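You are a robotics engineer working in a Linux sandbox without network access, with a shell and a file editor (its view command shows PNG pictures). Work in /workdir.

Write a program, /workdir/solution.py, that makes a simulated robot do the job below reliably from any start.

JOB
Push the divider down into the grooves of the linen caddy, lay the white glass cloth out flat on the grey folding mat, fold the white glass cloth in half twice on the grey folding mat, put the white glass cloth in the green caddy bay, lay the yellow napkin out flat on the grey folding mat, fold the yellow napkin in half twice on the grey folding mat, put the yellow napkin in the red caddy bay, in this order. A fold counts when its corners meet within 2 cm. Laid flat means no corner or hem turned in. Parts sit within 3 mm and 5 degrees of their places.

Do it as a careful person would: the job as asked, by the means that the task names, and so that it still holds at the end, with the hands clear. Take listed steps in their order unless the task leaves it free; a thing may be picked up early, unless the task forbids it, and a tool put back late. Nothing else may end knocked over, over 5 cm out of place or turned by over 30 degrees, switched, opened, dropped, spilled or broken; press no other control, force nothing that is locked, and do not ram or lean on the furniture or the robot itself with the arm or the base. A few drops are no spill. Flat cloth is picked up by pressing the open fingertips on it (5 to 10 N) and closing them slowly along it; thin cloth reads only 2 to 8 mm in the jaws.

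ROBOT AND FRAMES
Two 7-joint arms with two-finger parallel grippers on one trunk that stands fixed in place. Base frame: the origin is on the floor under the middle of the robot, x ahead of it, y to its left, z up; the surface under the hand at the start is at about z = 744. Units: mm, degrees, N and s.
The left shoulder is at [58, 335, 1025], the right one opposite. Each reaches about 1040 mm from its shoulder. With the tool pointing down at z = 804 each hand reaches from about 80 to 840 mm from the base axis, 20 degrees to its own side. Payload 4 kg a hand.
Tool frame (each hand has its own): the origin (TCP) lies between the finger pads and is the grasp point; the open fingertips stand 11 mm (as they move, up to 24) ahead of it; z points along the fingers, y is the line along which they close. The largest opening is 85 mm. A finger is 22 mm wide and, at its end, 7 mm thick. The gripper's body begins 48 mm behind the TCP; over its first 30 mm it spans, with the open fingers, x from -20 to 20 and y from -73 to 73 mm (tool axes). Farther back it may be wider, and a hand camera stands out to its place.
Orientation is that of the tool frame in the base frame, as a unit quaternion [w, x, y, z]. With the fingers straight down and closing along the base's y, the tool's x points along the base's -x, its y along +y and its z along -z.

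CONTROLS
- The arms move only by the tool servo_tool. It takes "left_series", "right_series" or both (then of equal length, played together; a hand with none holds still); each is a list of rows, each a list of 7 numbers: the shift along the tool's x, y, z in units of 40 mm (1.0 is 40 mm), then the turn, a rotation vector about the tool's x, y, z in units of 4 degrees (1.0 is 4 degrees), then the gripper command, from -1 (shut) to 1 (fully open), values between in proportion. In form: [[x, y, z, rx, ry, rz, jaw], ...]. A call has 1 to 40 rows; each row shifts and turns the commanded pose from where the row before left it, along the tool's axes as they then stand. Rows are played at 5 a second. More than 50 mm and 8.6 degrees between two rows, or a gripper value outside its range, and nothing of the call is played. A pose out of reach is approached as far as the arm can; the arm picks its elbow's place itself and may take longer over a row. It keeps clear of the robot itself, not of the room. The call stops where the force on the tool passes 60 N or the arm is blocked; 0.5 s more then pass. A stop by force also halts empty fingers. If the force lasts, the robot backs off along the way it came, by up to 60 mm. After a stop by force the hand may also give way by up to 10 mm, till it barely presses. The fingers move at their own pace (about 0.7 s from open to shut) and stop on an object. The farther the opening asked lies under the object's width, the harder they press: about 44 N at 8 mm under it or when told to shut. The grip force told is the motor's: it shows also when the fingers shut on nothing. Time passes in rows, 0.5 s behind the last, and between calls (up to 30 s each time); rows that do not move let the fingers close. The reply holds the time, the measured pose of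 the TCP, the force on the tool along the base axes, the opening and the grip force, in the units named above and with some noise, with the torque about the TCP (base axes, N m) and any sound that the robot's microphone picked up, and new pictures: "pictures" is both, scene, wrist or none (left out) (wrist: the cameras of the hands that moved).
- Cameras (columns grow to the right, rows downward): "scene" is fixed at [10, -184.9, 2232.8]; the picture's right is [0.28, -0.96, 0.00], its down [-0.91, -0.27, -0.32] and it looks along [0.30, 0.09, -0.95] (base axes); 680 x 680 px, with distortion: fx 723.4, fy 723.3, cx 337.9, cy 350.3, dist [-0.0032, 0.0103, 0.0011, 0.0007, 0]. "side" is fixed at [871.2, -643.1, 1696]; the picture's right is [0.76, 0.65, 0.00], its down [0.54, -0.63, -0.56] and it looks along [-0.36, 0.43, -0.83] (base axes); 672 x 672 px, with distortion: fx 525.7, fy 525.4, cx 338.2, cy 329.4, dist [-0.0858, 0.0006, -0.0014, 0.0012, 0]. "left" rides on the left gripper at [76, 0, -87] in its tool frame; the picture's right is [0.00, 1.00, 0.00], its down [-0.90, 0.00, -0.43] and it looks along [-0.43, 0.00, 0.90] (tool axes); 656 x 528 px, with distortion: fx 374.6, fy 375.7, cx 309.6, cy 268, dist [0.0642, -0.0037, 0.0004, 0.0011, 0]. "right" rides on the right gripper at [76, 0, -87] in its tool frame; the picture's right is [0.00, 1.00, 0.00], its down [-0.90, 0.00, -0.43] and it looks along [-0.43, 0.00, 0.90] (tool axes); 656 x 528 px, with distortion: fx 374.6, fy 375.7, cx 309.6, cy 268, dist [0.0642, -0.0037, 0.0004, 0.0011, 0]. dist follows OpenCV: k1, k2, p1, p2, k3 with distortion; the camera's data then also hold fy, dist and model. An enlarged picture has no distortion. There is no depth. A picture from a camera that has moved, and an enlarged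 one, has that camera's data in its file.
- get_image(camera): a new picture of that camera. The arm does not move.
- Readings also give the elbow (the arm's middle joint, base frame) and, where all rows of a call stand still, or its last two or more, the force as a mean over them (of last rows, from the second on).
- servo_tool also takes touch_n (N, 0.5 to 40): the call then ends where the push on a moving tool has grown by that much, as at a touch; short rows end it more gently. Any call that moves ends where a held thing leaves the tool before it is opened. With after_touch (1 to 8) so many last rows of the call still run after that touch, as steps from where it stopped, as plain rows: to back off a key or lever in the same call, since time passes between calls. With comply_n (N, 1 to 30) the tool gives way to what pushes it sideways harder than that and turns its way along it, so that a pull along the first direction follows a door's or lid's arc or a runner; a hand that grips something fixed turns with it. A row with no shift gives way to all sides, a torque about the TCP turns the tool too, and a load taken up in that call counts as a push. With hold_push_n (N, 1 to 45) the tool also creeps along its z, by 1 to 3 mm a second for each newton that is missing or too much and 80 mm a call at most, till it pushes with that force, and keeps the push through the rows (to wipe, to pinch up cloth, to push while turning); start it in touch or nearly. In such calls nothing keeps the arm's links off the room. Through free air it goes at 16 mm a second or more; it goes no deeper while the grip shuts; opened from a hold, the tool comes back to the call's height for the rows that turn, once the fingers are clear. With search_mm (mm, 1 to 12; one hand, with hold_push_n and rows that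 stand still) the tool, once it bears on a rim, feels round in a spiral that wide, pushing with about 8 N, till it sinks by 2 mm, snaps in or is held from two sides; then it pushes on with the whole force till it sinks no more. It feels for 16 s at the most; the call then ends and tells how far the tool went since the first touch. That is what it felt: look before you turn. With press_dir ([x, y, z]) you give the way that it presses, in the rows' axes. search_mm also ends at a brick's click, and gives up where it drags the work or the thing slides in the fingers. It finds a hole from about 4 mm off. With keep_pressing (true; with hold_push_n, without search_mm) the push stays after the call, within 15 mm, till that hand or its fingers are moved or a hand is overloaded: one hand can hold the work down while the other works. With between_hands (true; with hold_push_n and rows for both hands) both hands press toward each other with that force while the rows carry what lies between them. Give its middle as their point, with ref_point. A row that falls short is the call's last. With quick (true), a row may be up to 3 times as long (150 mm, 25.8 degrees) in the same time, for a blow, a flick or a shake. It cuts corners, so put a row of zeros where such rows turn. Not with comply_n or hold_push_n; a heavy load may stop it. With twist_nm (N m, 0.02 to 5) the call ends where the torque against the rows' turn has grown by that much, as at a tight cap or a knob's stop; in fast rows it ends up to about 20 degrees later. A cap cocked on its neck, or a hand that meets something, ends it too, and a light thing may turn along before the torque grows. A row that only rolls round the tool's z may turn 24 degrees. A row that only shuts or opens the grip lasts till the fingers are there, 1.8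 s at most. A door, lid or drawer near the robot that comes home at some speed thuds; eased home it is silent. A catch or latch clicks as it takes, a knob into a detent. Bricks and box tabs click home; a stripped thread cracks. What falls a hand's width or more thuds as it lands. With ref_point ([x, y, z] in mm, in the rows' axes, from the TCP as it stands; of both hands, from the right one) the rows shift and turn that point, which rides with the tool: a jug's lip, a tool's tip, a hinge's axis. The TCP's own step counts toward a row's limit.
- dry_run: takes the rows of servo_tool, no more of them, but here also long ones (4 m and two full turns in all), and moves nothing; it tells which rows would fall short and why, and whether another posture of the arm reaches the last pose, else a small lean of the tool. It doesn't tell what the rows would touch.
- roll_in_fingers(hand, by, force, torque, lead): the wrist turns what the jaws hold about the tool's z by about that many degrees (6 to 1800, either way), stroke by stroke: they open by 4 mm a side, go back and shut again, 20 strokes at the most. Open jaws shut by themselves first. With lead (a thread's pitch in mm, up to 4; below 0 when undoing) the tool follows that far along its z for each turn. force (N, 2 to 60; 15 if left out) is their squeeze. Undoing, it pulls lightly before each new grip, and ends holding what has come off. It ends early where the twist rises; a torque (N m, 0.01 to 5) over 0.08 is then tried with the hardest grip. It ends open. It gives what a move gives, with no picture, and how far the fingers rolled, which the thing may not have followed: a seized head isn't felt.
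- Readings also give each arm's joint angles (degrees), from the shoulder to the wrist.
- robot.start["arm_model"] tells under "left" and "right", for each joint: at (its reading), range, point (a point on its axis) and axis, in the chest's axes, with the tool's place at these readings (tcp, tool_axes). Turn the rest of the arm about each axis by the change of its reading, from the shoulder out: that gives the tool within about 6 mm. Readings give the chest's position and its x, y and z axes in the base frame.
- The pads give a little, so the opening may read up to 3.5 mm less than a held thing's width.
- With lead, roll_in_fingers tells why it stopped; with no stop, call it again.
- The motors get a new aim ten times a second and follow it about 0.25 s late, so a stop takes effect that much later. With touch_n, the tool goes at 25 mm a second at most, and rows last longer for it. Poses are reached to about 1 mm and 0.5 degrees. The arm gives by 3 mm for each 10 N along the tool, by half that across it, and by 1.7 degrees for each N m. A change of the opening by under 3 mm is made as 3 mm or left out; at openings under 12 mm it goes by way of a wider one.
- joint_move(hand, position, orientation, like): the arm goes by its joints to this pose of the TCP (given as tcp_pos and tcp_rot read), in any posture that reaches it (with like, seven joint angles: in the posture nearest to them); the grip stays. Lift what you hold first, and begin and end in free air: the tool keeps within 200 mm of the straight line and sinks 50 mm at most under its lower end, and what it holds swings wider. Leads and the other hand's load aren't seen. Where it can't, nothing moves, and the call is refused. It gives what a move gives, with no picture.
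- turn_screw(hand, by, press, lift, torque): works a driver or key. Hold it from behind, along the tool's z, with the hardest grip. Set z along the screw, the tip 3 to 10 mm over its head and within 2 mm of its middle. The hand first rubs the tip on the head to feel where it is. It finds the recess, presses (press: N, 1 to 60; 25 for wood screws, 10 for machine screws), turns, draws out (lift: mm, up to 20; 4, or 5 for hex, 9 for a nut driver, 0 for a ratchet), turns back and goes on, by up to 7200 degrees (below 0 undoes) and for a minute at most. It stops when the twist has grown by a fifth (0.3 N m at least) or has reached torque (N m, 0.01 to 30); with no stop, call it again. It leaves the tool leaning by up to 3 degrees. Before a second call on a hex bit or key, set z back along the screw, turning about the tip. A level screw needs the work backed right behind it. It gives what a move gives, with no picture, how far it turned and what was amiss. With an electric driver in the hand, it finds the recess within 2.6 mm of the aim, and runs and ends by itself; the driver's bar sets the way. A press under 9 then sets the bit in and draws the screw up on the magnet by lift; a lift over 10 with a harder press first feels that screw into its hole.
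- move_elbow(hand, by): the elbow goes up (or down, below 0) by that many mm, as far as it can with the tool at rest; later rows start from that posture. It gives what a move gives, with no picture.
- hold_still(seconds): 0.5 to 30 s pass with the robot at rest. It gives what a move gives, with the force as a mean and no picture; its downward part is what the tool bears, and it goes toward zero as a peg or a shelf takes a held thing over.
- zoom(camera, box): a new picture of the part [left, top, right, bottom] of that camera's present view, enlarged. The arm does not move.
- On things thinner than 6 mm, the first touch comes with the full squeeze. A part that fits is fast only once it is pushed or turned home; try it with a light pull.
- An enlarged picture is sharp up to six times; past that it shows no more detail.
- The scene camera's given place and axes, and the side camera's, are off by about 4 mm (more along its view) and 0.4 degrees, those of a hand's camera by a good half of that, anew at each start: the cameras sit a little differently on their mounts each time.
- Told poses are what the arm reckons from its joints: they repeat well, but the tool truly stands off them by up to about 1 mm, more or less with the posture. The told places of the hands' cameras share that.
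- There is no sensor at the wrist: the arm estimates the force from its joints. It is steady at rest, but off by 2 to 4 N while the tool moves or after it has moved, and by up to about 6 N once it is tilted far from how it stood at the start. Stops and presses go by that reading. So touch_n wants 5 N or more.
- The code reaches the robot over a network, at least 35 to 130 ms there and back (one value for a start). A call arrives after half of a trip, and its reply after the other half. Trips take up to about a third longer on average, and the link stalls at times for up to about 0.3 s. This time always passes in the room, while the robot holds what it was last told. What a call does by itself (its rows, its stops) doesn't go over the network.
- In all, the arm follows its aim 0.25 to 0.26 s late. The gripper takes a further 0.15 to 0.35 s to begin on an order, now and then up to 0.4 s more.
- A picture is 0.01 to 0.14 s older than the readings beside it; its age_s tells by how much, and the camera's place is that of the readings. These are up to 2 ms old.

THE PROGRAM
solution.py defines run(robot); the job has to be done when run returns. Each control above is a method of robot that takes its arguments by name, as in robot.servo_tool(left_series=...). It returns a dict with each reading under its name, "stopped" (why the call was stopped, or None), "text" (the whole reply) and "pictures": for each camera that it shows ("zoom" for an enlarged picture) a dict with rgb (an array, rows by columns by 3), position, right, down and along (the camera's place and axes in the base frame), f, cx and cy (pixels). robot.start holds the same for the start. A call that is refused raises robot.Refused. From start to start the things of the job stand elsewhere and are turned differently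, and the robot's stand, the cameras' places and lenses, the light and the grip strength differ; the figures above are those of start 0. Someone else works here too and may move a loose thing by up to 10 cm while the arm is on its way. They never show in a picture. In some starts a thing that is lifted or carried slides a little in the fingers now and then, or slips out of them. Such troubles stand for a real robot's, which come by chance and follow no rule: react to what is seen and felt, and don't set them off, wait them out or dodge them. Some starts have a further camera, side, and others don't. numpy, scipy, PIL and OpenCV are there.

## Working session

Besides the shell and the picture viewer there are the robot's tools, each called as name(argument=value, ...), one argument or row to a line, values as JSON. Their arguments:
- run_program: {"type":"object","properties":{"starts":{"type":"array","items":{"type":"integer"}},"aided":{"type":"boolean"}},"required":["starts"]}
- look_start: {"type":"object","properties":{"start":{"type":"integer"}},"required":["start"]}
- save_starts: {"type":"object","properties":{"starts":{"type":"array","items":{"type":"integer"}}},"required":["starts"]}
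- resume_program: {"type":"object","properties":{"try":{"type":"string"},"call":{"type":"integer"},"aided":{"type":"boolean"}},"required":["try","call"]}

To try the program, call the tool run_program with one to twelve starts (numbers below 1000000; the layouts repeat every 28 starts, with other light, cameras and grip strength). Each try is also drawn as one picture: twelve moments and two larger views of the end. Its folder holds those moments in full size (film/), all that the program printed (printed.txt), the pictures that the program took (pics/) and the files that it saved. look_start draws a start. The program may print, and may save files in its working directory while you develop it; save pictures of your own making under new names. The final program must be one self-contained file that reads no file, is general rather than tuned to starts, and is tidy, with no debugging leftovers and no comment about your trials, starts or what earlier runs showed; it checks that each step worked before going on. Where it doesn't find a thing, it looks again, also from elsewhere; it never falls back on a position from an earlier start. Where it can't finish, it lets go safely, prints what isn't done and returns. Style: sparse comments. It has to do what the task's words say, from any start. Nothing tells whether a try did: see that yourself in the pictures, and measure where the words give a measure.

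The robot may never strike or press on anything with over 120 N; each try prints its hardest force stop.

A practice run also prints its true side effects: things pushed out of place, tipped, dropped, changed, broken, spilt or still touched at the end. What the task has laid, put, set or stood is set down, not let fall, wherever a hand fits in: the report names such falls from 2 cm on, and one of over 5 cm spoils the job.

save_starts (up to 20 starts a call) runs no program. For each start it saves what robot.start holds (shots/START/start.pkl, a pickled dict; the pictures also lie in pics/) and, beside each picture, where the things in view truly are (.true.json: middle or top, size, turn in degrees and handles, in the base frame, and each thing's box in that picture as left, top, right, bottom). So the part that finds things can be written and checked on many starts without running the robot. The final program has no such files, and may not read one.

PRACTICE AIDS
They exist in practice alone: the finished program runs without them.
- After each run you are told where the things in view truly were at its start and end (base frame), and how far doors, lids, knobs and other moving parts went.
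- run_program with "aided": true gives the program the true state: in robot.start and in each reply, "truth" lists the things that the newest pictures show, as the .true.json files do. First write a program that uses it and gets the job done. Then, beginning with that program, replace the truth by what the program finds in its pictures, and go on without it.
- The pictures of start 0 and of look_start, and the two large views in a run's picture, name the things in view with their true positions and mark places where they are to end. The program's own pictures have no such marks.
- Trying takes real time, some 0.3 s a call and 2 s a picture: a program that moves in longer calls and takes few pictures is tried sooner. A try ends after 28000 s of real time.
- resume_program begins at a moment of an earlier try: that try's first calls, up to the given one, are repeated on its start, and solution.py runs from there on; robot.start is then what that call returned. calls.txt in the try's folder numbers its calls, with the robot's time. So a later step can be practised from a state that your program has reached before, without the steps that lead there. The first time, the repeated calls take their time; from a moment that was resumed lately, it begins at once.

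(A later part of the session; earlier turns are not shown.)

```bash
cd /workdir && cat src/cloth.py
```

```text
class Cloth:
    """Lays one cloth out on the mat, folds it twice and puts it in its bay."""

    def __init__(self, room, colour, depth, breadth, bay):
        self.room, self.arms, self.eyes, self.mat = room, room.arms, room.eyes, room.mat
        self.colour, self.depth, self.breadth, self.bay = colour, depth, breadth, bay
        self.near = self.mat + at((60, 385), 0)
        self.outline = None

    def see(self, height, z):
        """Looks at the cloth from above, and again until the picture holds all of it."""
        for attempt in range(4):
            h = "left" if self.near[1] > self.mat[1] + 200 else "right"
            self.room.park("right" if h == "left" else "left")
            view = self.eyes.overview(h, self.near, height + 40 * attempt)
            patch = Patch([view], grid(self.near, (400, 400), z, 1.5))
            outline = Outline(patch, self.colour, patch.points[..., 0] > self.room.edge)
            note(self, 'see', view, outline)
            if outline.area < self.depth * self.breadth / 12:
                self.near = self.mat + Y * (0, 385, -200, 0)[attempt]
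                continue
            self.near, self.outline = outline.middle(), outline
            if outline.whole:
                break
        if self.outline is None:
            raise Trouble(f"the {self.colour} cloth can't be found")
        return self.outline

    def corners(self):
        return self.outline.corners(self.outline.axis(X))

    def corner_spots(self, side=-X):
        """For each hand, where it pinches its corner on that side, and the ways along the two edges from there."""
        corners, spots = self.corners()[::-int(side[0])], {}
        for h, (own, other, opposite) in zip(HANDS, ((0, 1, 3), (1, 0, 2))):
            across, along = (unit(corners[i] - corners[own]) for i in (other, opposite))
            spots[h] = at(corners[own] + along * 15 + across * 30, 743), across, along
        return spots

    def awkward(self, h, spot, margin):
        """How far a spot lies out of reach, off the table or on the mat's step."""
        off_mat = max(abs(spot - self.mat)[:2] - MAT_SIZE / 2 - (12, 30))
        return (max(0, max(self.room.edge + 22, 258) + margin - spot[0]) + max(0, margin - off_mat)
                + self.arms.out_of_reach(h, spot + UP * TIP, upright(180), margin))

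    def bring_within_reach(self):
        """Pulls each near corner to where its hand can pinch it; pushed cloth would only buckle."""
        for _ in range(3):
            spots = {h: spot for h, spot in self.corner_spots().items() if self.awkward(h, spot[0], 0) > 2}
            if not spots:
                return
            for h, (spot, across, along) in spots.items():
                shifts = [by for by in grid(-X * 50, (180, 120), 0, 6).reshape(-1, 3) if by @ across > -0.25 * norm(by) and norm(by) > 35]
                by = min(shifts, key=lambda by: norm(by) + 20 * self.awkward(h, spot + by, 14))
                ahead = 50 * np.maximum(0, (unit(by) @ along, unit(by) @ across))
                point = spot + along * (25 + ahead[0]) + across * (10 + ahead[1] + np.clip(-by @ along, 0, 110))
                log('drag', h, 'by', I(by), 'at', I(point - spot), 'spot', I(spot - self.mat))
                self.arms.drag("left", point, by, 8, 10, closing_along(across))
            self.near = self.near + by / 2
            self.see(560, TABLE + 2)

    def lay(self):
        self.see(560, TABLE + 2)
        self.bring_within_reach()
        side = -X
        for _ in range(5):
            self.hang_and_drape(side)
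            self.see(480, MAT_TOP + 1)
            if self.lies_flat() and not getattr(self, 'again', 0):
                return
            side = -side
            self.again = 0
        raise Trouble(f"the {self.colour} cloth won't lie flat")

    def lies_flat(self):
        corners = self.corners()
        sides = np.linalg.norm(corners - np.roll(corners, -1, 0), axis=1)
        log('flat?', I(sides), round(self.outline.area / self.depth / self.breadth, 3), I([self.outline.corner_angle(c) for c in corners]))
        return (np.all(abs(self.outline.points - self.mat)[:, :2] < MAT_SIZE / 2 + 3)
                and np.all(sides > np.tile((self.breadth, self.depth), 2) - 20)
                and max(map(self.outline.corner_angle, corners)) < 112
                and self.outline.area > 0.93 * self.depth * self.breadth)

    def hang_and_drape(self, side):
        """Lifts the cloth by its corners on that side and draws it down onto the mat from the other."""
        arms, depth = self.arms, self.depth
        spots = self.corner_spots(side)
        lean = min(lean for lean in range(0, 41, 2) if lean == 40 or all(
            arms.spare_reach(h, p + UP * TIP, leaned(upright(180), -X, lean)) > 0 for h, (p, _, _) in spots.items()))
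        arms.pinch({h: (p, p + across * 22, leaned(closing_along(across), left_of(across) * -SIDE[h], lean))
                    for h, (p, across, _) in spots.items()}, 44)
        pair = Pair(arms, lean)
        if not pair.follow([(at(pair.middle - side * 8, 783), pair.line, lean)], step=15):
            pair.follow([(at(pair.middle, 750), pair.line)])
            arms.grip(HANDS, 40)
            arms.shift(HANDS, UP * 40)
            return
        pair.gap = self.breadth - 97
        goal, top = flat(self.mat - Y * 10), 750 + depth
        start, end = goal - side * 165, goal + side * (depth / 2 - 10)

        def station(p, z, lean, line=Y):
            return at(p, z), line, -lean * side[0]

        rise, way = pair.middle - side * 70, start - pair.middle
        pair.follow([station(rise + way * 0.1, 935, 10, pair.line), station(rise + way * 0.35, top, 15, pair.line)]
                    + [station(start, top, 15)] * 6, step=30)
        log('  hang', grips(arms), I(corners(arms, self.colour) - at(start, 745)))
        pair.follow([station(start + side * 15, top - 74, 15), station(start + side * 90, top - 100, 15),
                     station(start + side * 180, top - 170, 10), station(end - side * 15, 790, 5), station(end, 772, 0)], step=16)
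        pair.follow([station(end, 748, 0)], step=12)
        arms.press(HANDS, 8)
        arms.follow({h: [arms.pose(h, arms.place(h) + SIDE[h] * Y * w / 2, None, w) for w in (14, 22, 30, 38, 46, 52, 52)]
                     for h in HANDS}, hold_push_n=8)
        arms.shift(HANDS, UP * 35 - X * 5)
        self.near = self.mat

    def fold(self):
        self.fold_across()
        self.see(420, MAT_TOP + 2)
        self.fold_along()
        self.see(330, MAT_TOP + 7)

    def fold_across(self):
        """Lifts the cloth by the middles of its sides and lays the hanging halves down together."""
        arms, half = self.arms, self.depth / 2
        near_left, near_right, far_right, far_left = self.corners()
        line = unit(far_left - far_right)
        left = at(far_left + unit(near_left - far_left) * (half - 3) - line * 19, 742)
        right = at(far_right + unit(near_right - far_right) * half + line * 19, 742)
        yaw = heading(left - right)
        arms.pinch({"left": (left, left, upright(yaw + 180)), "right": (right, right, upright(yaw))}, 46)
        pair, line, way = Pair(arms), toward(104), toward(14)
        stretch = np.clip((norm(flat(self.mat - arms.shoulder["left"])) - 580) / 100, 0, 1)
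        self.near = self.mat + at((-28, -3), 0) + at((-30, 20), 0) * stretch
        spine, hang = self.near + way * (half / 2 + 5), 722 + half
        pair.follow([(at(pair.middle, hang + 25), pair.line)], step=20)
        pair.follow([(at(spine - way * (half + 45), hang + 30), line)], step=20, turn=4)
        log('  hang', grips(arms))
        pair.follow([(at(spine - way * (half - 15), hang - 20), line), (at(spine - way * 45, 773), line),
                     (at(spine - way * 15, 755), line)], step=15)
        arms.move({h: (arms.place(h) + way * 15, None, 32) for h in HANDS}, step=5)
        arms.shift(HANDS, way * 30, step=10)
        arms.shift(HANDS, UP * 50)

    def fold_along(self):
        """Bares the lower layer at the open edge, lifts the strip there and at its spine and lays it down doubled."""
        arms, half = self.arms, self.breadth / 2
        line = self.outline.axis(toward(14))
        arms.drag("right", at(self.outline.edge(self.near, line, 25) - line * 65, 747), line * 8)
        self.see(420, MAT_TOP + 2)
        line = self.outline.axis(line)
        way = -left_of(line)
        middle = at(self.near + way * 0.7, 746)
        spine = at(self.outline.edge(middle, line, 25) - line * 12, 748)
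        hem = at(self.outline.edge(middle, -line, 12) - line * 1.5, 746)
        note(self, 'spots', spine, hem)
        arms.pinch({"left": (spine, spine, leaned(upright(heading(line) + 180), line, 4)),
                    "right": (hem, hem, upright(heading(line)))}, 46)
        pair = Pair(arms)
        end = pair.middle + way * max(50, half + hem[1] - 65)

        def station(back, z):
            return at(end - way * back, 745 + z), pair.line

        pair.follow([(at(pair.middle, 762 + half), pair.line), station(half + 95, half + 17)], step=18)
        log('  hang', grips(arms))
        pair.follow([station(half + 70, half - 15), station(half + 25, half - 22), station(25, 28), station(0, 10)], step=14)
        arms.grip(HANDS, 26)
        pair.gap += 56
        pair.follow([(*station(0, 20), 0, 26), (*station(0, 70), 0, 26)], step=12)
        self.room.park("left")
        self.room.park("right")
        self.near, self.way = end - way * half / 2, way

    def put_away(self):
        """Takes the packet by its last fold and draws it over the caddy's wall into the bay."""
        arms, outline = self.arms, self.outline
        caddy = self.room.find_caddy(filled=self.bay == "red")
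        way = outline.axis(self.way)
        front = outline.points[(outline.points - self.near) @ way > self.breadth / 8] @ left_of(way)
        middle = self.near + left_of(way) * ((front.min() + front.max()) / 2 - self.near @ left_of(way))
        nose = at(outline.edge(middle, way, 25) - way * self.inset, 752)
        arms.pinch({"right": (nose, nose, upright(heading(way) + 180))}, self.w)
        note(self, 'gripped')
        bay = flat(caddy.bay(self.bay))
        into = min((-caddy.line, caddy.line, caddy.to_green, -caddy.to_green), key=lambda way: way[1])
        beyond = (bay - caddy.middle) @ into > BAY_OFFSET / 2

        def over(p, way, z):
            return at(p, z + TIP), upright(heading(way) + 180), SHUT

        start, gate = flat(arms.tip("right")), bay - into * (150 + 2 * BAY_OFFSET * beyond)
        length = norm(gate - start)
        curve = interpolate.CubicHermiteSpline((0, 1), (start, gate), (way * length, into * length))
        arms.follow({"right": [over(curve(s), unit(curve(s, 1)) + way * (1 - s) + into * s, 755 + 52 * s)
                               for s in np.linspace(0.1, 1, 10)]}, step=15)
        note(self, 'gate')
        end = min(self.breadth / 4 - 8, 74 if abs(into @ caddy.to_green) > 0.5 else 84)
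        route = [(-240, 807), (-140, 838), (-60, 838)] if beyond else [(-30, 807)]
        arms.follow({"right": [over(bay + into * along, into, z) for along, z in route + [(end - 10, 790), (end, 756)]]}, step=15)
        note(self, 'down')
        log('  down', grips(arms))
        arms.press(["right"], 6)
        arms.follow({"right": [arms.pose("right", opening=w) for w in (14, 22, 30, 38, self.w, self.w)]}, hold_push_n=6)
        arms.shift(["right"], UP * 80)
        self.near, self.way = bay, into
        self.see(330, CADDY_FLOOR + 7)
```

```bash
cd /workdir && cat src/motion.py
```

```text
import itertools
import math

import cv2
import numpy as np
from scipy import interpolate, ndimage, optimize
from scipy.spatial.transform import Rotation

HANDS = ("left", "right")
SIDE = {"left": 1.0, "right": -1.0}
X, Y, UP = np.eye(3)
TIP = 24.0
SHUT, OPEN = 0.0, 85.0
CAMERA = np.array([76.0, 0.0, -87.0])

TABLE, MAT_TOP, CADDY_FLOOR, CADDY_RIM = 740.0, 744.0, 747.0, 782.0
MAT_SIZE, CADDY_HALF = np.array([350, 430]), np.array([203, 118])
BAY_OFFSET, FLOOR_GAP, FLOOR_HALF = 100.0, 13.1, 101.1
DIVIDER_FOOT, DIVIDER_HALF, DIVIDER_HEIGHT = 746.0, 108.5, 70.0
DIVIDER_OUTLINE = np.array([[-108.5, 0, 0], [108.5, 0, 0], [108.5, 0, 42], [41, 0, 70], [-41, 0, 70], [-108.5, 0, 42]])
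RIM_SAMPLES = np.array([12, 5, 6, 6, 6, 5])


class Trouble(Exception):
    pass


def norm(v):
    return float(np.linalg.norm(v))


def unit(v):
    return np.asarray(v, float) / max(norm(v), 1e-9)


def at(p, z):
    return np.array([p[0], p[1], z], float)


def flat(v):
    return at(v, 0.0)


def left_of(v):
    return np.cross(UP, v)


def heading(v):
    return math.degrees(math.atan2(v[1], v[0]))


def toward(degrees):
    return np.array([math.cos(math.radians(degrees)), math.sin(math.radians(degrees)), 0.0])


def outward(v):
    """The sense of a line that points ahead or to the left."""
    return v if v @ toward(50) > 0 else -v


def turned(axis, degrees):
    return Rotation.from_rotvec(unit(axis) * math.radians(degrees)).as_matrix()


def upright(yaw):
    """Fingers down; at yaw 180 they close along y with the camera on the far side."""
    return turned(UP, yaw) @ np.diag([-1.0, 1.0, -1.0])


def leaned(frame, way, degrees):
    """The frame with its wrist tipped toward a level direction."""
    return turned(np.cross(UP, way), degrees) @ frame


def split(frame, h):
    """Lean (a rotation vector) and yaw, in the span that this arm's last joint covers."""
    back = -frame[:, 2]
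    lean = unit(np.cross(UP, back)) * math.acos(np.clip(back[2], -1, 1))
    level = Rotation.from_rotvec(-lean).as_matrix() @ frame
    seam = -SIDE[h] * 30
    return lean, (heading(-level[:, 0]) - seam) % 360 + seam


def blend(a, b, t, h):
    (lean_a, yaw_a), (lean_b, yaw_b) = split(a, h), split(b, h)
    lean = Rotation.from_rotvec(lean_a + (lean_b - lean_a) * t).as_matrix()
    return lean @ upright(yaw_a + (yaw_b - yaw_a) * t)


def angle_between(a, b):
    return math.degrees(Rotation.from_matrix(a.T @ b).magnitude())


def closing_along(way, near_yaw=180.0):
    return upright((heading(way) - near_yaw) % 180 - 90 + near_yaw)


def tips_ahead(opening):
    return TIP - 13 * (opening / OPEN) ** 2.5


class Arms:
    def __init__(self, robot):
        self.robot = robot
        self.now = dict(robot.start)
        self.opening = {h: 85.0 for h in HANDS}
        chest = np.array(robot.start["chest position"], float)
        self.shoulder, self.span, self.hand_length = {}, {}, {}
        for h in HANDS:
            model = robot.start["arm_model"][h]
            points = np.array(model["point"], float)
            self.shoulder[h] = chest + points[1]
            self.span[h] = norm(points[3] - points[1]) + norm(points[5] - points[3])
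            self.hand_length[h] = norm(model["tcp"] - points[5])

    def call(self, control, **arguments):
        reply = getattr(self.robot, control)(**arguments)
        self.now.update(reply)
        return reply

    def place(self, h):
        return np.array(self.now[h + "_tcp_pos"], float)

    def frame(self, h):
        w, x, y, z = self.now[h + "_tcp_rot"]
        return Rotation.from_quat([x, y, z, w]).as_matrix()

    def tip(self, h):
        return self.place(h) + TIP * self.frame(h)[:, 2]

    def width(self, h):
        return self.now[h + "_width"]

    def force(self, h):
        return np.array(self.now[h + "_ft_force"], float)

    def spare_reach(self, h, place, frame):
        wrist = place - self.hand_length[h] * frame[:, 2]
        return self.span[h] - 12 - norm(wrist - self.shoulder[h])

    def out_of_reach(self, h, place, frame, margin):
        """By how much the wrist would be too far from the shoulder, or too near."""
        spare = self.spare_reach(h, place, frame)
        return max(0, margin - spare, margin + spare - self.span[h] + 262)

    def rows(self, h, poses):
        p, f = self.place(h), self.frame(h)
        rows = []
        for q, g, opening in poses:
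            turn = Rotation.from_matrix(f.T @ g).as_rotvec(degrees=True)
            rows.append([*map(float, f.T @ (q - p) / 40), *map(float, turn / 4), opening / 42.5 - 1])
            p, f = q, g
        return rows

    def follow(self, paths, step=40.0, turn=7.0, **options):
        """Plays lists of (place, frame, opening), equally long for both hands, cut into rows."""
        last = {h: (self.place(h), self.frame(h)) for h in paths}
        poses = {h: [] for h in paths}
        for i in range(len(next(iter(paths.values())))):
            count = 1
            for h, path in paths.items():
                (p, f), (q, g, _) = last[h], path[i]
                swing = sum(angle_between(blend(f, g, t, h), blend(f, g, t + 0.5, h)) for t in (0, 0.5))
                count = max(count, math.ceil(norm(q - p) / step), math.ceil(swing / turn))
            for h, path in paths.items():
                (p, f), (q, g, opening) = last[h], path[i]
                poses[h] += [(p + (q - p) * k / count, blend(f, g, k / count, h), opening)
                             for k in range(1, count + 1)]
                last[h] = q, g
        total = len(next(iter(poses.values())))
        for i in range(0, total, 40):
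            series = {h + "_series": self.rows(h, poses[h][i:i + 40]) for h in poses}
            reply = self.call("servo_tool", **series, **options)
            for h in poses:
                self.opening[h] = poses[h][i:i + 40][-1][2]
            if reply["stopped"]:
                break
        return reply

    def pose(self, h, place=None, frame=None, opening=None):
        return (self.place(h) if place is None else np.asarray(place, float),
                self.frame(h) if frame is None else frame,
                self.opening[h] if opening is None else float(opening))

    def move(self, goals, **options):
        return self.follow({h: [self.pose(h, *goal)] for h, goal in goals.items()}, **options)

    def shift(self, hands, by, **options):
        return self.move({h: (self.place(h) + by,) for h in hands}, **options)

    def grip(self, hands, opening):
        return self.move({h: (None, None, opening) for h in hands})

    def drawn_in(self, h, place, frame):
        """The place, or the nearest on the level way to the shoulder that the arm reaches."""
        back = unit(flat(self.shoulder[h] - place))
        while self.spare_reach(h, place, frame) < 3 and norm(flat(place - self.shoulder[h])) > 200:
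            place = place + back * 5
        return place

    def travel(self, goals, height=870.0, **options):
        """Up, across and down, to (place, frame, opening) of each hand."""
        paths = {}
        for h, goal in goals.items():
            ends = self.pose(h), self.pose(h, *goal)
            paths[h] = [(self.drawn_in(h, at(p, max(p[2], height)), f), f, w) for p, f, w in ends] + [ends[1]]
        return self.follow(paths, **options)

    def press(self, hands, push, rows=4):
        return self.follow({h: [self.pose(h)] * rows for h in hands}, hold_push_n=push)

    def drag(self, h, point, by, push=8.0, step=4.0, frame=None):
        """Presses the shut fingertips on a point and draws them along."""
        frame = self.reaching(h, point, closing_along(by) if frame is None else frame)
        self.travel({h: (point + UP * 30 - TIP * frame[:, 2], frame, SHUT)}, 830)
        self.shift([h], -UP * 27)
        self.press([h], push, 5)
        self.shift([h], by, step=step, hold_push_n=push)
        self.shift([h], UP * 35)

    def pinch(self, spots, opening, push=8.0):
        """Presses the open fingertips on cloth and shuts them slowly; a spot is (start, end, frame) of their middle."""
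        def pose(h, width, lift=0.0):
            start, end, frame = spots[h]
            return start + (end - start) * (1 - width / opening) + lift - tips_ahead(width) * frame[:, 2], frame, width

        middle = np.mean([spot[0] for spot in spots.values()], 0)
        self.travel({h: pose(h, opening, UP * 28 + unit(flat(spots[h][0] - middle)) * 15) for h in spots}, 830)
        self.follow({h: [pose(h, opening, UP * 22), pose(h, opening, UP * 3)] for h in spots})
        log('  err', [I(self.place(h) - pose(h, opening, UP * 3)[0]) for h in spots])
        self.press(spots, push)
        sunk = {h: self.place(h) - pose(h, opening)[0] for h in spots}
        self.follow({h: [pose(h, w, sunk[h]) for w in np.linspace(opening, 13, 6)[1:]] for h in spots}, hold_push_n=push)
        self.grip(spots, SHUT)
        log('  pinch', [(self.width(h), self.now[h + '_finger_force'], round(self.tip(h)[2])) for h in spots])

    def reaching(self, h, tip, frame):
        """The frame, leaned toward or away from the shoulder as far as it takes to reach the point."""
        inward = unit(flat(self.shoulder[h] - tip))
        for lean in sorted(range(-24, 40, 2), key=abs):
            leaning = leaned(frame, inward, lean)
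            if not self.out_of_reach(h, tip - TIP * leaning[:, 2], leaning, 3):
                return leaning
        return frame

    def unwind(self, h, place):
        """Goes by the joints to the place, elbow up and fingers down."""
        x, y, z, w = Rotation.from_matrix(upright(180)).as_quat()
        self.call("joint_move", hand=h, position=[float(v) for v in place],
                  orientation=[float(v) for v in (w, x, y, z)], like=[-25, 15, -30, 95, 8, 72, -10])


class Pair:
    """Both hands with cloth between them, moved as one."""

    def __init__(self, arms, lean=0.0):
        self.arms = arms
        left, right = (flat(arms.tip(h)) for h in HANDS)
        self.middle, self.line, self.gap = (left + right) / 2, unit(left - right), norm(left - right)
        self.frames = {h: leaned(arms.frame(h), left_of(self.line), -lean) for h in HANDS}

    def poses(self, middle, line, lean=0.0, opening=SHUT):
        """The wrists lean about their line as asked, and farther where the reach takes it."""
        turn = turned(UP, heading(line) - heading(self.line))
        tips = {h: middle + SIDE[h] * line * self.gap / 2 for h in HANDS}
        for lean in np.arange(lean, 45):
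            frames = {h: leaned(turn @ self.frames[h], left_of(line), lean) for h in HANDS}
            poses = {h: (tips[h] - TIP * frames[h][:, 2], frames[h], opening) for h in HANDS}
            if min(self.arms.spare_reach(h, *poses[h][:2]) for h in HANDS) > 3:
                break
        return poses

    def follow(self, stations, **options):
        poses = [self.poses(*station) for station in stations]
        reply = self.arms.follow({h: [pose[h] for pose in poses] for h in HANDS}, **options)
        return not reply["stopped"] and self.holds()

    def holds(self):
        return min(self.arms.width(h) for h in HANDS) > 0.8
```

```bash
cd /workdir && cat src/sight.py src/room.py
```

```text
class View:
    """One wrist picture with its camera model and its colours relative to the mat's grey."""

    def __init__(self, picture, mount, grey):
        axes = np.array([picture["right"], picture["down"], picture["along"]], float)
        self.picture = picture
        self.eye = np.array(picture["position"], float) + mount[:3] @ axes
        self.axes = Rotation.from_rotvec(mount[3:], degrees=True).as_matrix() @ axes
        self.f = np.array([picture["f"], picture.get("fy", picture["f"])], float)
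        self.centre = np.array([picture["cx"], picture["cy"]], float)
        self.dist = np.array(picture.get("dist", [0] * 5), float)
        self.grey = grey
        self.rgb = cv2.GaussianBlur(np.asarray(picture["rgb"], np.float32), (0, 0), 0.7) + 2

    def slopes(self, points):
        q = (np.asarray(points, float) - self.eye) @ self.axes.T
        return np.clip(q[..., :2] / np.maximum(q[..., 2:], 1e-3), -1.5, 1.5)

    def pixels(self, points):
        x, y = np.moveaxis(self.slopes(points), -1, 0)
        k1, k2, p1, p2, k3 = self.dist
        r = x * x + y * y
        gain = 1 + r * (k1 + r * (k2 + r * k3))
        u = x * gain + 2 * p1 * x * y + p2 * (r + 2 * x * x)
        v = y * gain + 2 * p2 * x * y + p1 * (r + 2 * y * y)
        return np.stack([u, v], -1) * self.f + self.centre

    def shows(self, points):
        x, y = np.moveaxis(self.slopes(points), -1, 0)
        p = self.pixels(points)
        size = np.array(self.rgb.shape[1::-1])
        fingers = (y > 0.11) & (abs(x) > 0.28) | (y > 0.58)
        return np.all((p > 1) & (p < size - 2), -1) & ~fingers

    def colours(self, points):
        return self.sample(self.pixels(points))

    def sample(self, pixels):
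        u, v = np.moveaxis(pixels.astype(np.float32), -1, 0)
        return cv2.remap(self.rgb, u, v, cv2.INTER_LINEAR, borderMode=cv2.BORDER_REPLICATE) / self.grey


class Patch:
    """What one or more views show at an array of points, sorted into materials."""

    def __init__(self, views, points):
        self.points = points
        self.rgb = np.ones(points.shape)
        self.seen = np.zeros(points.shape[:2], bool)
        for view in views:
            fresh = view.shows(points) & ~self.seen
            self.rgb[fresh] = view.colours(points)[fresh]
            self.seen |= fresh
        self.logs = np.log(self.rgb)
        r, g, b = np.moveaxis(self.logs, -1, 0)
        red, blue, self.warmth = r - g, b - g, r - b
        self.pallor = self.warmth + 0.12 * g
        kinds = {
            "mat": (self.pallor < 0.15) & (g > -1.2),
            "white": (self.pallor >= 0.15) & (self.warmth < 0.37) & (red > -0.15) & (g > -0.3),
            "yellow": (blue < -0.72) & (red > 0) & (red < 0.45) & (g > -0.5),
            "green": red < -0.25,
            "red": (red > 0.8) & (blue > -0.45),
            "wood": (self.warmth > 0.37) & (blue > -0.7) & (red > 0) & (red < 0.5),
            "any": True,
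        }
        self.mask = {kind: mask & self.seen for kind, mask in kinds.items()}

    def share(self, kind, size):
        """Mean over a box: 1 where the material shows, -1 where another does, 0 where nothing is seen."""
        step = norm(self.points[1, 0] - self.points[0, 0])
        return ndimage.uniform_filter(2.0 * self.mask[kind] - self.seen, np.round(np.divide(size, step)), mode="constant")

    def blob(self, kind, among=True):
        mask = ndimage.binary_opening(self.mask[kind] & among, np.ones((3, 3)))
        labels, count = ndimage.label(mask)
        if not count:
            return mask
        return ndimage.binary_fill_holes(labels == 1 + np.argmax(np.bincount(labels.ravel())[1:]))


def grid(middle, half, z, step, way=X):
    """Points on a level; rows advance along way, columns to its left."""
    s, t = (np.arange(-h, h + step / 2, step) for h in half)
    return at(middle, z) + s[:, None, None] * way + t[None, :, None] * left_of(way)


def best_pose(views, around, half, z, step, angles, score):
    """The score, place and direction at which score(patch) peaks."""
    found = []
    for angle in angles:
        patch = Patch(views, grid(around, (half, half), z, step, toward(angle)))
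        scores = score(patch)
        best = np.unravel_index(np.argmax(scores), scores.shape)
        found.append((scores[best], patch.points[best], toward(angle)))
    return max(found, key=lambda entry: entry[0])


def edge_points(view, middle, out, half, inner, outer, weights, reach=9.0):
    """Points where material inner gives way to outer, near a line that faces out."""
    step = 0.25
    along = np.arange(-half, half + 1, 2.0)
    across = np.arange(-reach - 4, reach + 4, step)
    patch = Patch([view], middle + along[:, None, None] * left_of(out) + across[None, :, None] * out)
    slope = ndimage.gaussian_filter(patch.rgb @ weights, (1.5, 3), order=(0, 1))
    found = []
    for i in range(2, len(along) - 2, 3):
        j = 16 + int(np.argmax(slope[i, 16:-16]))
        if patch.mask[inner][i, j - 12] and (patch.mask[outer] & ~patch.mask[inner])[i, j + 12]:
            found.append(patch.points[i, j])
    return np.array(found).reshape(-1, 3)


def robust(residuals, start):
    return optimize.least_squares(residuals, start, loss="soft_l1", f_scale=0.4).x


class Eyes:
    def __init__(self, arms):
        self.arms = arms
        self.mount = {h: np.zeros(6) for h in HANDS}
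        self.grey = {h: np.ones(3) for h in HANDS}

    def view(self, h, picture=None):
        return View(picture or self.arms.now["pictures"][h], self.mount[h], self.grey[h])

    def vantage(self, h, point, height, yaw=180.0, opening=OPEN):
        """A pose whose camera looks straight down on the point, or as near as the arm gets."""
        frame = leaned(upright(yaw), toward(yaw), 25)
        return self.arms.drawn_in(h, at(point, MAT_TOP + height) - frame @ CAMERA, frame), frame, opening

    def look(self, h, *how):
        self.arms.travel({h: self.vantage(h, *how)}, pictures="wrist")
        return self.view(h)

    def overview(self, h, point, height):
        """Looks with the point in the middle of the part of the picture that the fingers leave clear."""
        for back in range(0, 400, 10):
            frame = leaned(upright(180), -X, 10 + math.degrees(math.atan2(back, height)))
            place = at(point - X * back, MAT_TOP + height) - frame @ CAMERA
            if self.arms.spare_reach(h, place, frame) > 10:
                break
        self.arms.travel({h: (place, frame, OPEN)}, pictures="wrist")
        return self.view(h)

    def survey(self, middle=(560.0, 0.0)):
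        self.arms.travel({h: self.vantage(h, at(middle, 0) + SIDE[h] * 330 * Y, 600) for h in HANDS},
                         pictures="wrist")
        return [self.view(h) for h in HANDS]

    def balance(self):
        """Takes the bluest part of the table's middle, the mat, as each camera's grey."""
        for h in HANDS:
            self.grey[h] = np.ones(3)
            patch = Patch([self.view(h)], grid((580, -80), (190, 280), MAT_TOP, 4))
            warmth = ndimage.uniform_filter(patch.warmth, 5)[patch.seen]
            self.grey[h] = np.median(patch.rgb[patch.seen][warmth < np.percentile(warmth, 20)], 0)
        return [self.view(h) for h in HANDS]

    def find_mat(self, views):
        patch = Patch(views[::-1], grid((560, -60), (380, 560), MAT_TOP, 4))
        score = ndimage.uniform_filter(patch.mask["mat"] * 1.0 - patch.mask["wood"], MAT_SIZE // 4, mode="constant")
        best = np.unravel_index(np.argmax(score), score.shape)
        return patch.points[best] if score[best] > 0.5 else None

    def table_edge(self, views, mat):
        patch = Patch(views[::-1], grid(mat - X * 240 - Y * 60, (64, 120), TABLE, 2))
        wood = (patch.mask["wood"] & (patch.logs[..., 1] > -0.3)).sum(1) > patch.seen.sum(1) / 2
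        return patch.points[len(wood) - 3 - np.argmin(wood[-4::-1]), 0, 0]

    def calibrate(self, h, mat, pictures):
        """Fits a camera's mount to the mat's edges; several pictures give the mat's place too."""
        sides = [(sign * axis, MAT_SIZE[i] / 2, MAT_SIZE[1 - i] / 2) for i, axis in enumerate((X, Y)) for sign in (1, -1)]
        marks = []
        for picture in pictures:
            view = self.view(h, picture)
            for out, distance, half in sides:
                points = edge_points(view, mat + out * distance, out, half - 12, "mat", "wood", (1, 0, -1), 14)
                if len(points) > 20:
                    marks.append((picture, np.c_[view.slopes(points), np.ones(len(points))], out, distance))
        if len(marks) < 2 * len(pictures):
            return None

        def residuals(p):
            parts = [p[3:6] / 4, p[6:] / (0.4, 0.4, 0.02), (p[:3] - start[:3]) * (20 if len(pictures) == 1 else 0)]
            for picture, slopes, out, distance in marks:
                view = View(picture, p[3:], None)
                rays = slopes @ view.axes
                points = view.eye + rays * (MAT_TOP - view.eye[2]) / rays[:, 2:]
                parts.append(((points - at(p, 0)) @ turned(UP, p[2]) @ out - distance) * (2 / len(rays)) ** 0.5)
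            return np.concatenate(parts)

        start = np.r_[mat[:2], np.zeros(7)]
        fit = robust(residuals, start)
        self.mount[h] = fit[3:]
        return at(fit, MAT_TOP)


class Outline:
    """The largest piece of one cloth's colour, as points on a level."""

    def __init__(self, patch, kind, among=True):
        blob = patch.blob(kind, among)
        self.points = patch.points[blob]
        self.cell = norm(patch.points[1, 0] - patch.points[0, 0]) ** 2
        self.area = len(self.points) * self.cell
        self.whole = blob.any() and ndimage.binary_erosion(patch.seen, iterations=2)[blob].mean() > 0.999

    def middle(self):
        return self.points.mean(0)

    def axis(self, near):
        """The direction of the sides that run most nearly along near."""
        angle = cv2.minAreaRect(self.points[:, :2].astype(np.float32))[2]
        return max((toward(angle + 90 * k) for k in range(4)), key=lambda way: way @ near)

    def corners(self, way):
        """Near left, near right, far right and far left, looking along way."""
        diagonals = [s * way + t * left_of(way) for s, t in ((-1, 1), (-1, -1), (1, -1), (1, 1))]
        return np.array([self.points[np.argsort(self.points @ d)[-3:]].mean(0) + d for d in diagonals])

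    def corner_angle(self, corner):
        return 360 * self.cell * np.sum(np.linalg.norm(self.points - corner, axis=1) < 20) / (math.pi * 20 ** 2)

    def edge(self, point, way, half):
        """Where a band through the point leaves the cloth."""
        offsets = self.points - point
        return point + way * np.percentile(offsets[abs(offsets @ left_of(way)) < half] @ way, 99.7)


class Caddy:
    """Its middle, the line of its grooves and the way from its middle to the green bay."""

    def __init__(self, middle, to_green):
        self.middle = at(middle, CADDY_FLOOR)
        self.to_green = unit(flat(to_green))
        self.line = outward(left_of(self.to_green))

    def bay(self, colour):
        return self.middle + self.to_green * BAY_OFFSET * (1 if colour == "green" else -1)

    def off_walls(self, points):
        offsets = abs((points - self.middle) @ np.c_[self.to_green, self.line]) - CADDY_HALF + 4
        return abs(offsets.max(-1))

    @classmethod
    def spot(cls, views, around, filled=False):
        def score(patch):
            patch.mask["green"] |= patch.mask["white"] & filled
            green, red = (patch.share(colour, (174, 2 * FLOOR_HALF)) for colour in ("green", "red"))
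            return np.roll(green, -20, 0) + np.roll(red, 20, 0)

        share, middle, to_green = best_pose(views, around, 380, CADDY_FLOOR, BAY_OFFSET / 20, range(0, 360, 4), score)
        return cls(middle, to_green) if share > 0.7 else None

    def refined(self, view):
        """Fits the pose to the borders of the two coloured floors."""
        fit = self
        for reach in (12.0, 3.0):
            marks = []
            for colour, sign, weights in (("green", 1, (1, -1, 0)), ("red", -1, (-0.3, 1, 0))):
                inward = -sign * fit.to_green
                sides = [(fit.middle - inward * FLOOR_GAP, inward, 90, -FLOOR_GAP)]
                sides += [(fit.bay(colour) + s * fit.line * FLOOR_HALF, s * fit.line, 65, FLOOR_HALF) for s in (1, -1)]
                for middle, out, half, distance in sides:
                    marks.append((edge_points(view, middle, out, half, colour, "any", weights, reach), out, distance))
            if min(len(marks[i][0]) + len(marks[i + 3][0]) for i in range(3)) < 8:
                return None
            x, y, turn = robust(lambda p: np.concatenate(
                [(points - at(p, 0)) @ turned(UP, p[2]) @ out - distance for points, out, distance in marks]),
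                np.r_[fit.middle[:2], 0])
            fit = Caddy((x, y), turned(UP, turn) @ fit.to_green)
        return fit


def board_poses(p):
    """Feet and axes (along, across, up) for rows of x, y, lowest z, yaw, pitch and roll."""
    axes = Rotation.from_euler("ZYX", p[:, 3:], degrees=True).as_matrix()
    corners = DIVIDER_OUTLINE @ axes.transpose(0, 2, 1)
    feet = p[:, :3] - axes[:, :, 2] * (DIVIDER_HEIGHT / 2, DIVIDER_HEIGHT / 2, 0)
    feet[:, 2] += 4 * abs(axes[:, 2, 1]) - corners[..., 2].min(1)
    return feet, axes


def board_fit(view, feet, axes, gap):
    """For each pose, how well the divider's outline runs between dark brown and something else."""
    corners = feet[:, None] + DIVIDER_OUTLINE @ axes.transpose(0, 2, 1)
    start = view.pixels(corners)
    sides = np.roll(start, -1, 1) - start
    out = sides[..., ::-1] * (1, -1)
    out *= np.sign((out * start).sum((1, 2), keepdims=True)) / (np.linalg.norm(out, axis=-1, keepdims=True) + 1e-6)
    thickness = abs(((view.pixels(corners + 4 * axes[:, None, :, 1]) - start) * out).sum(-1, keepdims=True))
    side, t = np.divmod(np.cumsum(np.repeat(1 / RIM_SAMPLES, RIM_SAMPLES)) - 0.03, 1)
    side = side.astype(int)
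    rim = (start + out * thickness)[:, side] + sides[:, side] * t[:, None]
    outer = np.log(view.sample(rim + out[:, side] * gap))
    inner = np.log(view.sample(rim - out[:, side] * np.minimum(gap, thickness[:, side] + 2)))
    r, g, b = np.moveaxis(inner, -1, 0)
    brown = np.minimum.reduce([r - g - 0.08, 0.85 - r + g, g - b - 0.02, 0.4 - g]).clip(0, 0.1) * 10
    return (brown * np.tanh(1.5 * np.linalg.norm(outer - inner, axis=-1))).mean(1)


def locate_divider(views, caddy, around, reach, standing, seed=0):
    """Score, foot and axes of the divider, however it stands or lies."""
    def misfit(p, gap):
        feet, axes = board_poses(p.T)
        in_wall = np.all([caddy.off_walls(feet + axes[:, :, 0] * along) < 14 for along in (-45, 45)], 0)
        return 0.5 * in_wall - np.mean([board_fit(view, feet, axes, gap) for view in views], 0)

    def search(bounds, gap, size, rounds):
        return optimize.differential_evolution(misfit, bounds, (gap,), "rand1bin", rounds, size, tol=0, polish=False,
                                               recombination=0.9, mutation=(0.2, 0.6), seed=seed, vectorized=True,
                                               updating="deferred")

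    def polish(p):
        slack = np.array([7, 7, 3, 4, 8, 10]) * (1, 1, p[4] != 0, 1, p[4] != 0, p[5] != 0)
        return search(np.c_[p - slack, p + slack], 1.5, 25, 80)

    place = [(c - reach, c + reach) for c in around[:2]]
    kinds = [[(745, 745), (0, 180), (0, 0), (0, 0)]]
    if not standing:
        kinds += [[(739, 749), (0, 180), (-22, 22), (0, 0)]]
        kinds += [[(739, 749), (yaw, yaw + 180), (-22, 22), (60, 120)] for yaw in (0, 180)]
    fit = min((polish(search(place + kind, 4, 70, 150).x) for kind in kinds), key=lambda fit: fit.fun)
    feet, axes = board_poses(fit.x[None])
    return -fit.fun, feet[0], axes[0]


class Room:
    """The robot with what it knows of the mat and the caddy."""

    def __init__(self, robot):
        self.arms = Arms(robot)
        self.eyes = Eyes(self.arms)
        self.mat = self.caddy = self.edge = None

    def get_bearings(self):
        for h in HANDS:
            self.arms.unwind(h, (430, SIDE[h] * 330, 1020))
        for middle in ((560, 0), (480, -100), (620, 100)):
            self.eyes.survey(middle)
            views = self.eyes.balance()
            mat = self.eyes.find_mat(views)
            if mat is None:
                continue
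            self.caddy = self.caddy or Caddy.spot(views[::-1], mat - 400 * Y)
            pictures = [self.eyes.look("right", mat + toward(yaw) * 50, 400, yaw).picture for yaw in (90, 180, 270)]
            self.mat = self.eyes.calibrate("right", mat, pictures)
            if self.mat is not None and self.caddy:
                self.edge = self.eyes.table_edge(views, self.mat)
                self.park("right")
                self.eyes.calibrate("left", self.mat, [self.eyes.overview("left", self.mat + Y * 120, 560).picture])
                self.park("left")
                return
        raise Trouble("the mat or the caddy can't be found")

    def find_caddy(self, aside=0.0, opening=OPEN, filled=False):
        """Measures the caddy anew with the right hand's camera."""
        for height in (330, 330, 520, 330):
            point = self.caddy.middle - self.caddy.line * 70 + self.caddy.to_green * aside
            view = self.eyes.look("right", point, height, heading(self.caddy.line) + 180, opening)
            rough = Caddy.spot([view], self.caddy.middle, filled)
            fit = rough and rough.refined(view)
            log('caddy', height, rough and I(rough.middle), fit and (I(fit.middle), round(heading(fit.line))), thing(self.arms, 'linen') and thing(self.arms, 'linen')['centre'])
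            import pickle; pickle.dump((dict(view.picture), self.eyes.mount['right'], view.grey, self.caddy.middle, thing(self.arms, 'linen')), open('caddy%d.pkl' % self.arms.now['clock'], 'wb'))
            self.caddy = fit or rough or self.caddy
            if (fit or filled and rough) and height < 400:
                return self.caddy
        raise Trouble("the caddy can't be found")

    def park(self, h):
        place = np.array([430, self.mat[1] + SIDE[h] * 400, 980])
        if norm(self.arms.place(h) - place) > 10:
            self.arms.travel({h: (place, upright(180), OPEN)})
            if max(abs(self.arms.now[h + "_joint angles"][i]) for i in (2, 4)) > 50:
                log('unwind', h, I(self.arms.now[h + "_joint angles"]))
                self.arms.unwind(h, place)
```

```bash
cd /workdir && cat dev/dbg.py dev/e40.py dev/mk.sh dev/lg.sh dev/np.py dev/nf.py; ls runs | tail -12
```

```text
import os, re, time
T0 = time.time()
def log(*a):
    with open('log.txt', 'a') as f: print('[%d]' % (time.time() - T0), *a, file=f)
def I(v): return np.round(np.array(v, float)).astype(int).tolist()
def startno():
    return int(re.search(r'start(\d+)', os.getcwd()).group(1))
SEEN = {}
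def thing(b, name):
    for t in b.now.get('truth', []): SEEN[t['name']] = t
    for n, t in SEEN.items():
        if name in n: return t
def corners(b, name): return np.array(thing(b, name)['own_corners'])
def state(b, name, tag=''):
    t = thing(b, name); log(tag, I(t['own_corners']), t['top_z'], t['lies_open'], 't', b.now['clock'])
def grips(b): return [(b.width(h), b.now[h + '_finger_force']) for h in HANDS]
def variant():
    import fcntl, json
    with open('/workdir/dev/queue.txt', 'r+') as f:
        fcntl.flock(f, fcntl.LOCK_EX); L = f.read().splitlines(); f.seek(0); f.truncate(); f.write('\n'.join(L[1:]))
    log('VARIANT', L[0]); return eval('dict(' + L[0] + ')')
def resumed(robot):
    if 'arm_model' not in robot.start:
        import pickle; s = pickle.load(open('/workdir/shots/0/start.pkl', 'rb'))
        for k in ('arm_model', 'chest position'): robot.start.setdefault(k, s[k])
    return Arms(robot)
def peek(b, p, half=170, cam='side'):
    import json
    if cam not in b.robot.start['pictures']: cam = 'scene'
    v = View(b.robot.start['pictures'][cam])
    c = v.pixels(np.array(p, float)); r = half * v.f[0] / norm(p - v.eye)
    b.call('zoom', camera=cam, box=[int(max(0, c[0] - r)), int(max(0, c[1] - r)), int(min(670, c[0] + r)), int(min(670, c[1] + r))])
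def aim(b, h, target, way, dist=260, down=40):
    # point the wrist camera at target from direction `way` (level, from target to camera)
    d = -(unit(way) * math.cos(math.radians(down)) + UP * math.sin(math.radians(down)))
    right = unit(np.cross(d, UP)); dn = np.cross(d, right)
    cam = np.array([[0, 1, 0], [-.9, 0, -.43], [-.43, 0, .9]]); cam /= np.linalg.norm(cam, axis=1)[:, None]
    F = np.array([right, dn, d]).T @ cam
    u, _, vt = np.linalg.svd(F); F = u @ vt
    return (np.array(target) - d * dist - F @ np.array([76, 0, -87.]), F, 85)
_call = Arms.call
def _logged(self, control, **k):
    r = _call(self, control, **k)
    s = r.get('stopped'); snd = re.findall(r'[^\n]*(?:sound|thud|click)[^\n]*', r['text'])
    if (s and 'as was asked' not in s) or snd: log('  !!', r.get('clock'), (s or '')[:110], snd)
    return r
Arms.call = _logged
NOTES = []
def note(c, tag, *extra):
    import pickle
    t = thing(c.arms, c.colour)
    if t is None: return
    C = np.array(t['own_corners']); way = getattr(c, 'way', None); d = dict(tag=tag, colour=c.colour, C=C, way=way, mat=c.mat, t=dict(t))
    spread = max(norm(p - q) for p in C for q in C)
    if tag == 'see':
        v, o = extra; d.update(view=dict(picture={k: v.picture[k] for k in v.picture}, mount=c.eyes.mount['left' if v.grey is c.eyes.grey['left'] else 'right'], grey=v.grey), points=o.points.astype(np.float32), near=c.near)
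    elif extra: d['extra'] = extra
    if spread < 90 and way is not None:
        G = (C - C.mean(0)) @ np.array([-way, -left_of(way)]).T
        log(c.colour, tag, 'a', I(G[:, 0]), 'b', I(G[:, 1]), 'SPREAD', round(spread), 'at', I(C.mean(0) - c.mat), t['top_z'], t['lies_open'], 't', round(c.arms.now['clock']))
    elif norm(C[0] - C[3]) < 70:
        v = unit(flat(C[1] + C[2] - C[0] - C[3])); M = np.array([np.cross(UP, v), v]).T
        log(c.colour, tag, 'gapL', I((C[3] - C[0]) @ M), 'gapR', I((C[2] - C[1]) @ M), 'len', round(norm(C[0] - C[1])), round(norm(C[2] - C[3])), I(C[2:] - c.mat), t['top_z'], t['lies_open'], 't', round(c.arms.now['clock']),
            [I((p - C.mean(0)) @ M) for p in extra] if tag == 'spots' else '')
    else:
        e = ''
        if tag == 'see' and len(o.points) > 99:
            E = o.corners(o.axis(X)); e = [I((min(E, key=lambda q: norm(q - p)) - p)[:2]) for p in C], o.whole
        log(c.colour, tag, I(C - c.mat), t['top_z'], t['lies_open'], 'err', e, 't', round(c.arms.now['clock']))
    NOTES.append(d); pickle.dump(d, open('note%03d.pkl' % len(NOTES), 'wb'))

_follow = Arms.follow
def _flogged(self, paths, *a, **k):
    r = _follow(self, paths, *a, **k)
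    if not r['stopped'] and not {'hold_push_n', 'comply_n', 'touch_n'} & set(k):
        off = {h: I(self.place(h) - paths[h][-1][0]) for h in paths if norm(self.place(h) - paths[h][-1][0]) > 11}
        if off: log('  SHORT', off, [(I(self.place(h)), I(self.now[h + '_joint angles'])) for h in off], 'REACH' if 'out of reach' in r['text'] else '')
    return r
Arms.follow = _flogged
def sides(C): return [round(norm(C[i] - C[(i + 1) % 4])) for i in range(4)]
def zoom_at(b, p, half=220, cam='side'):
    if cam not in b.robot.start['pictures']: cam = 'scene'
    v = View(b.robot.start['pictures'][cam], np.zeros(6), 1)
    c = v.pixels(np.array(p, float)); r = half * v.f[0] / norm(p - v.eye)
    b.call('zoom', camera=cam, box=[int(max(0, c[0] - r)), int(max(0, c[1] - r)), int(min(670, c[0] + r)), int(min(670, c[1] + r))])

def oblique(c, tag):
    import pickle
    C = corners(c.arms, c.colour); u = left_of(c.way); p = C.mean(0) + u * 45
    frame = upright(heading(c.way) + 12); eye = at(p - c.way * 130 - u * 70, 745 + 270)
    c.arms.travel({'right': (eye - frame @ CAMERA, frame, OPEN)}, pictures='wrist'); v = c.eyes.view('right')
    px = v.pixels(at(p + c.way * 20, 750)); r = 150
    zr = c.arms.robot.zoom(camera='right', box=[int(max(0, px[0] - r)), int(max(0, px[1] - r * .8)), int(min(655, px[0] + r)), int(min(527, px[1] + r * .8))])
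    pickle.dump(dict(C=C, way=c.way, picture=dict(v.picture), zoom=dict(zr['pictures']['zoom']), mount=c.eyes.mount['right'], grey=v.grey), open('close_%s_%s.pkl' % (c.colour, tag), 'wb'))

def nudges(c):
    v = c.way; u = left_of(v); M = np.array([-v, -u]).T
    for i in range(3):
        C = corners(c.arms, c.colour); G = C @ M
        fan = (G[0, 1] * 1.2 + G[3, 1] * .8 - G[1, 1] - G[2, 1]) / 2; da = G[0, 0] - G[1, 0]
        if abs(fan) > 5: p, d = C[0] + v * 28 + u * (c.depth / 2 - 38 if fan > 0 else 25), u * np.clip(fan, -28, 28)
        elif da > 9: p, d = C[0] + v * 28 + u * 30, v * min(20, da * 1.2)
        else: break
        c.arms.drag('right', at(p, 750), d + unit(d) * 1.5, 5, 3, upright(heading(v) + 180))
        log('  slide', I(d @ M), 'moved', I(((corners(c.arms, c.colour) - C) @ M)[[0, 3, 2, 1]]))
        c.see(330, MAT_TOP + 7)

def run(robot):
    room = Room(robot); room.get_bearings()
    log('mat', I(room.mat), thing(room.arms, 'mat')['top'], 'edge', room.edge - room.mat[0], room.arms.now['clock'], np.round(room.eyes.mount['left'], 1))
    for k, args in enumerate((('white', 280, 360, 'green'), ('yellow', 302, 299, 'red'))):
        c = Cloth(room, *args); c.again = (startno() % 2 == k) and startno() % 28 in (12, 19, 3, 14); c.inset, c.w = 11, 46
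        try:
            c.lay(); c.fold(); oblique(c, 'fold'); nudges(c); c.put_away()
        except Trouble as t: log('TROUBLE', t); return
#!/bin/bash
cd /workdir; cat src/motion.py src/sight.py src/room.py dev/dbg.py src/divider.py src/cloth.py dev/$1.py > solution.py; python3 -m pyflakes solution.py 2>/dev/null | grep -v "imported but\|redefin"; python3 -c "import solution"
#!/bin/bash
# lg.sh RUN [exclude-regex]
for d in /workdir/runs/$1_start*; do echo "== ${d##*_}"; grep -vE "${2:-^$}" $d/log.txt | cut -c1-220 | sed 's/^\[[0-9]*\] //'; done
# np.py COLS SIZE half run:start:i,j ... rectified note views -> pics/m.png
import sys,glob,pickle; sys.path.insert(0,'/workdir')
from solution import *
from PIL import Image, ImageDraw
cols,size,half=int(sys.argv[1]),int(sys.argv[2]),float(sys.argv[3]); tiles=[]
for a in sys.argv[4:]:
    run,s,ix=a.split(':')
    N=[pickle.load(open(f,'rb')) for f in sorted(glob.glob(f'/workdir/runs/{run}_start{s}/note*.pkl'))]
    N=[n for n in N if 'view' in n]
    for i in ([int(i) for i in ix.split(',')] if ix else range(len(N))):
        if not -len(N)<=i<len(N): continue
        n=N[i]; v=View(n['view']['picture'],n['view']['mount'],n['view']['grey']); c=np.array(n['t']['centre'],float); z=float(n['points'][0,2]) if len(n['points']) else 745
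        st=2*half/size; G=grid(c,(half,half),z,st)[::-1,::-1]
        px=v.pixels(G).astype(np.float32); im=cv2.remap(np.asarray(n['view']['picture']['rgb']),px[...,0],px[...,1],cv2.INTER_CUBIC).astype(float)
        im=np.clip(im*235/np.percentile(im,99.5),0,255).astype(np.uint8)
        I_=Image.fromarray(im[:size,:size]); d=ImageDraw.Draw(I_)
        for k,p in enumerate(n['C']):
            x,y=(c[1]+half-p[1])/st,(c[0]+half-p[0])/st; d.ellipse([x-2,y-2,x+2,y+2],fill=['red','lime','cyan','magenta'][k])
        d.text((3,3),f'{s}:{i}',fill='red'); tiles.append(I_)
M=Image.new('RGB',(cols*size,-(-len(tiles)//cols)*size))
for k,t in enumerate(tiles): M.paste(t,(k%cols*size,k//cols*size))
M.save('/workdir/pics/m.png')
# prints run:start:index of the views around fold 2
import sys,glob,pickle
out=[]
for d in sorted(glob.glob(f'/workdir/runs/{sys.argv[1]}_start*')):
    N=[pickle.load(open(f,'rb')) for f in sorted(glob.glob(d+'/note*.pkl'))]; k=-1; ix=[]
    for i,n in enumerate(N):
        if 'view' in n: k+=1
        if n['tag']=='spots': ix+=[k+int(o) for o in sys.argv[2].split(',')]
    out.append(f"{sys.argv[1]}:{d.split('start')[1]}:"+','.join(map(str,ix)))
print(' '.join(out))
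045_start12
045_start14
045_start16
045_start19
045_start3
045_start8
046_start12
046_start14
046_start16
046_start18
046_start3
046_start6
```

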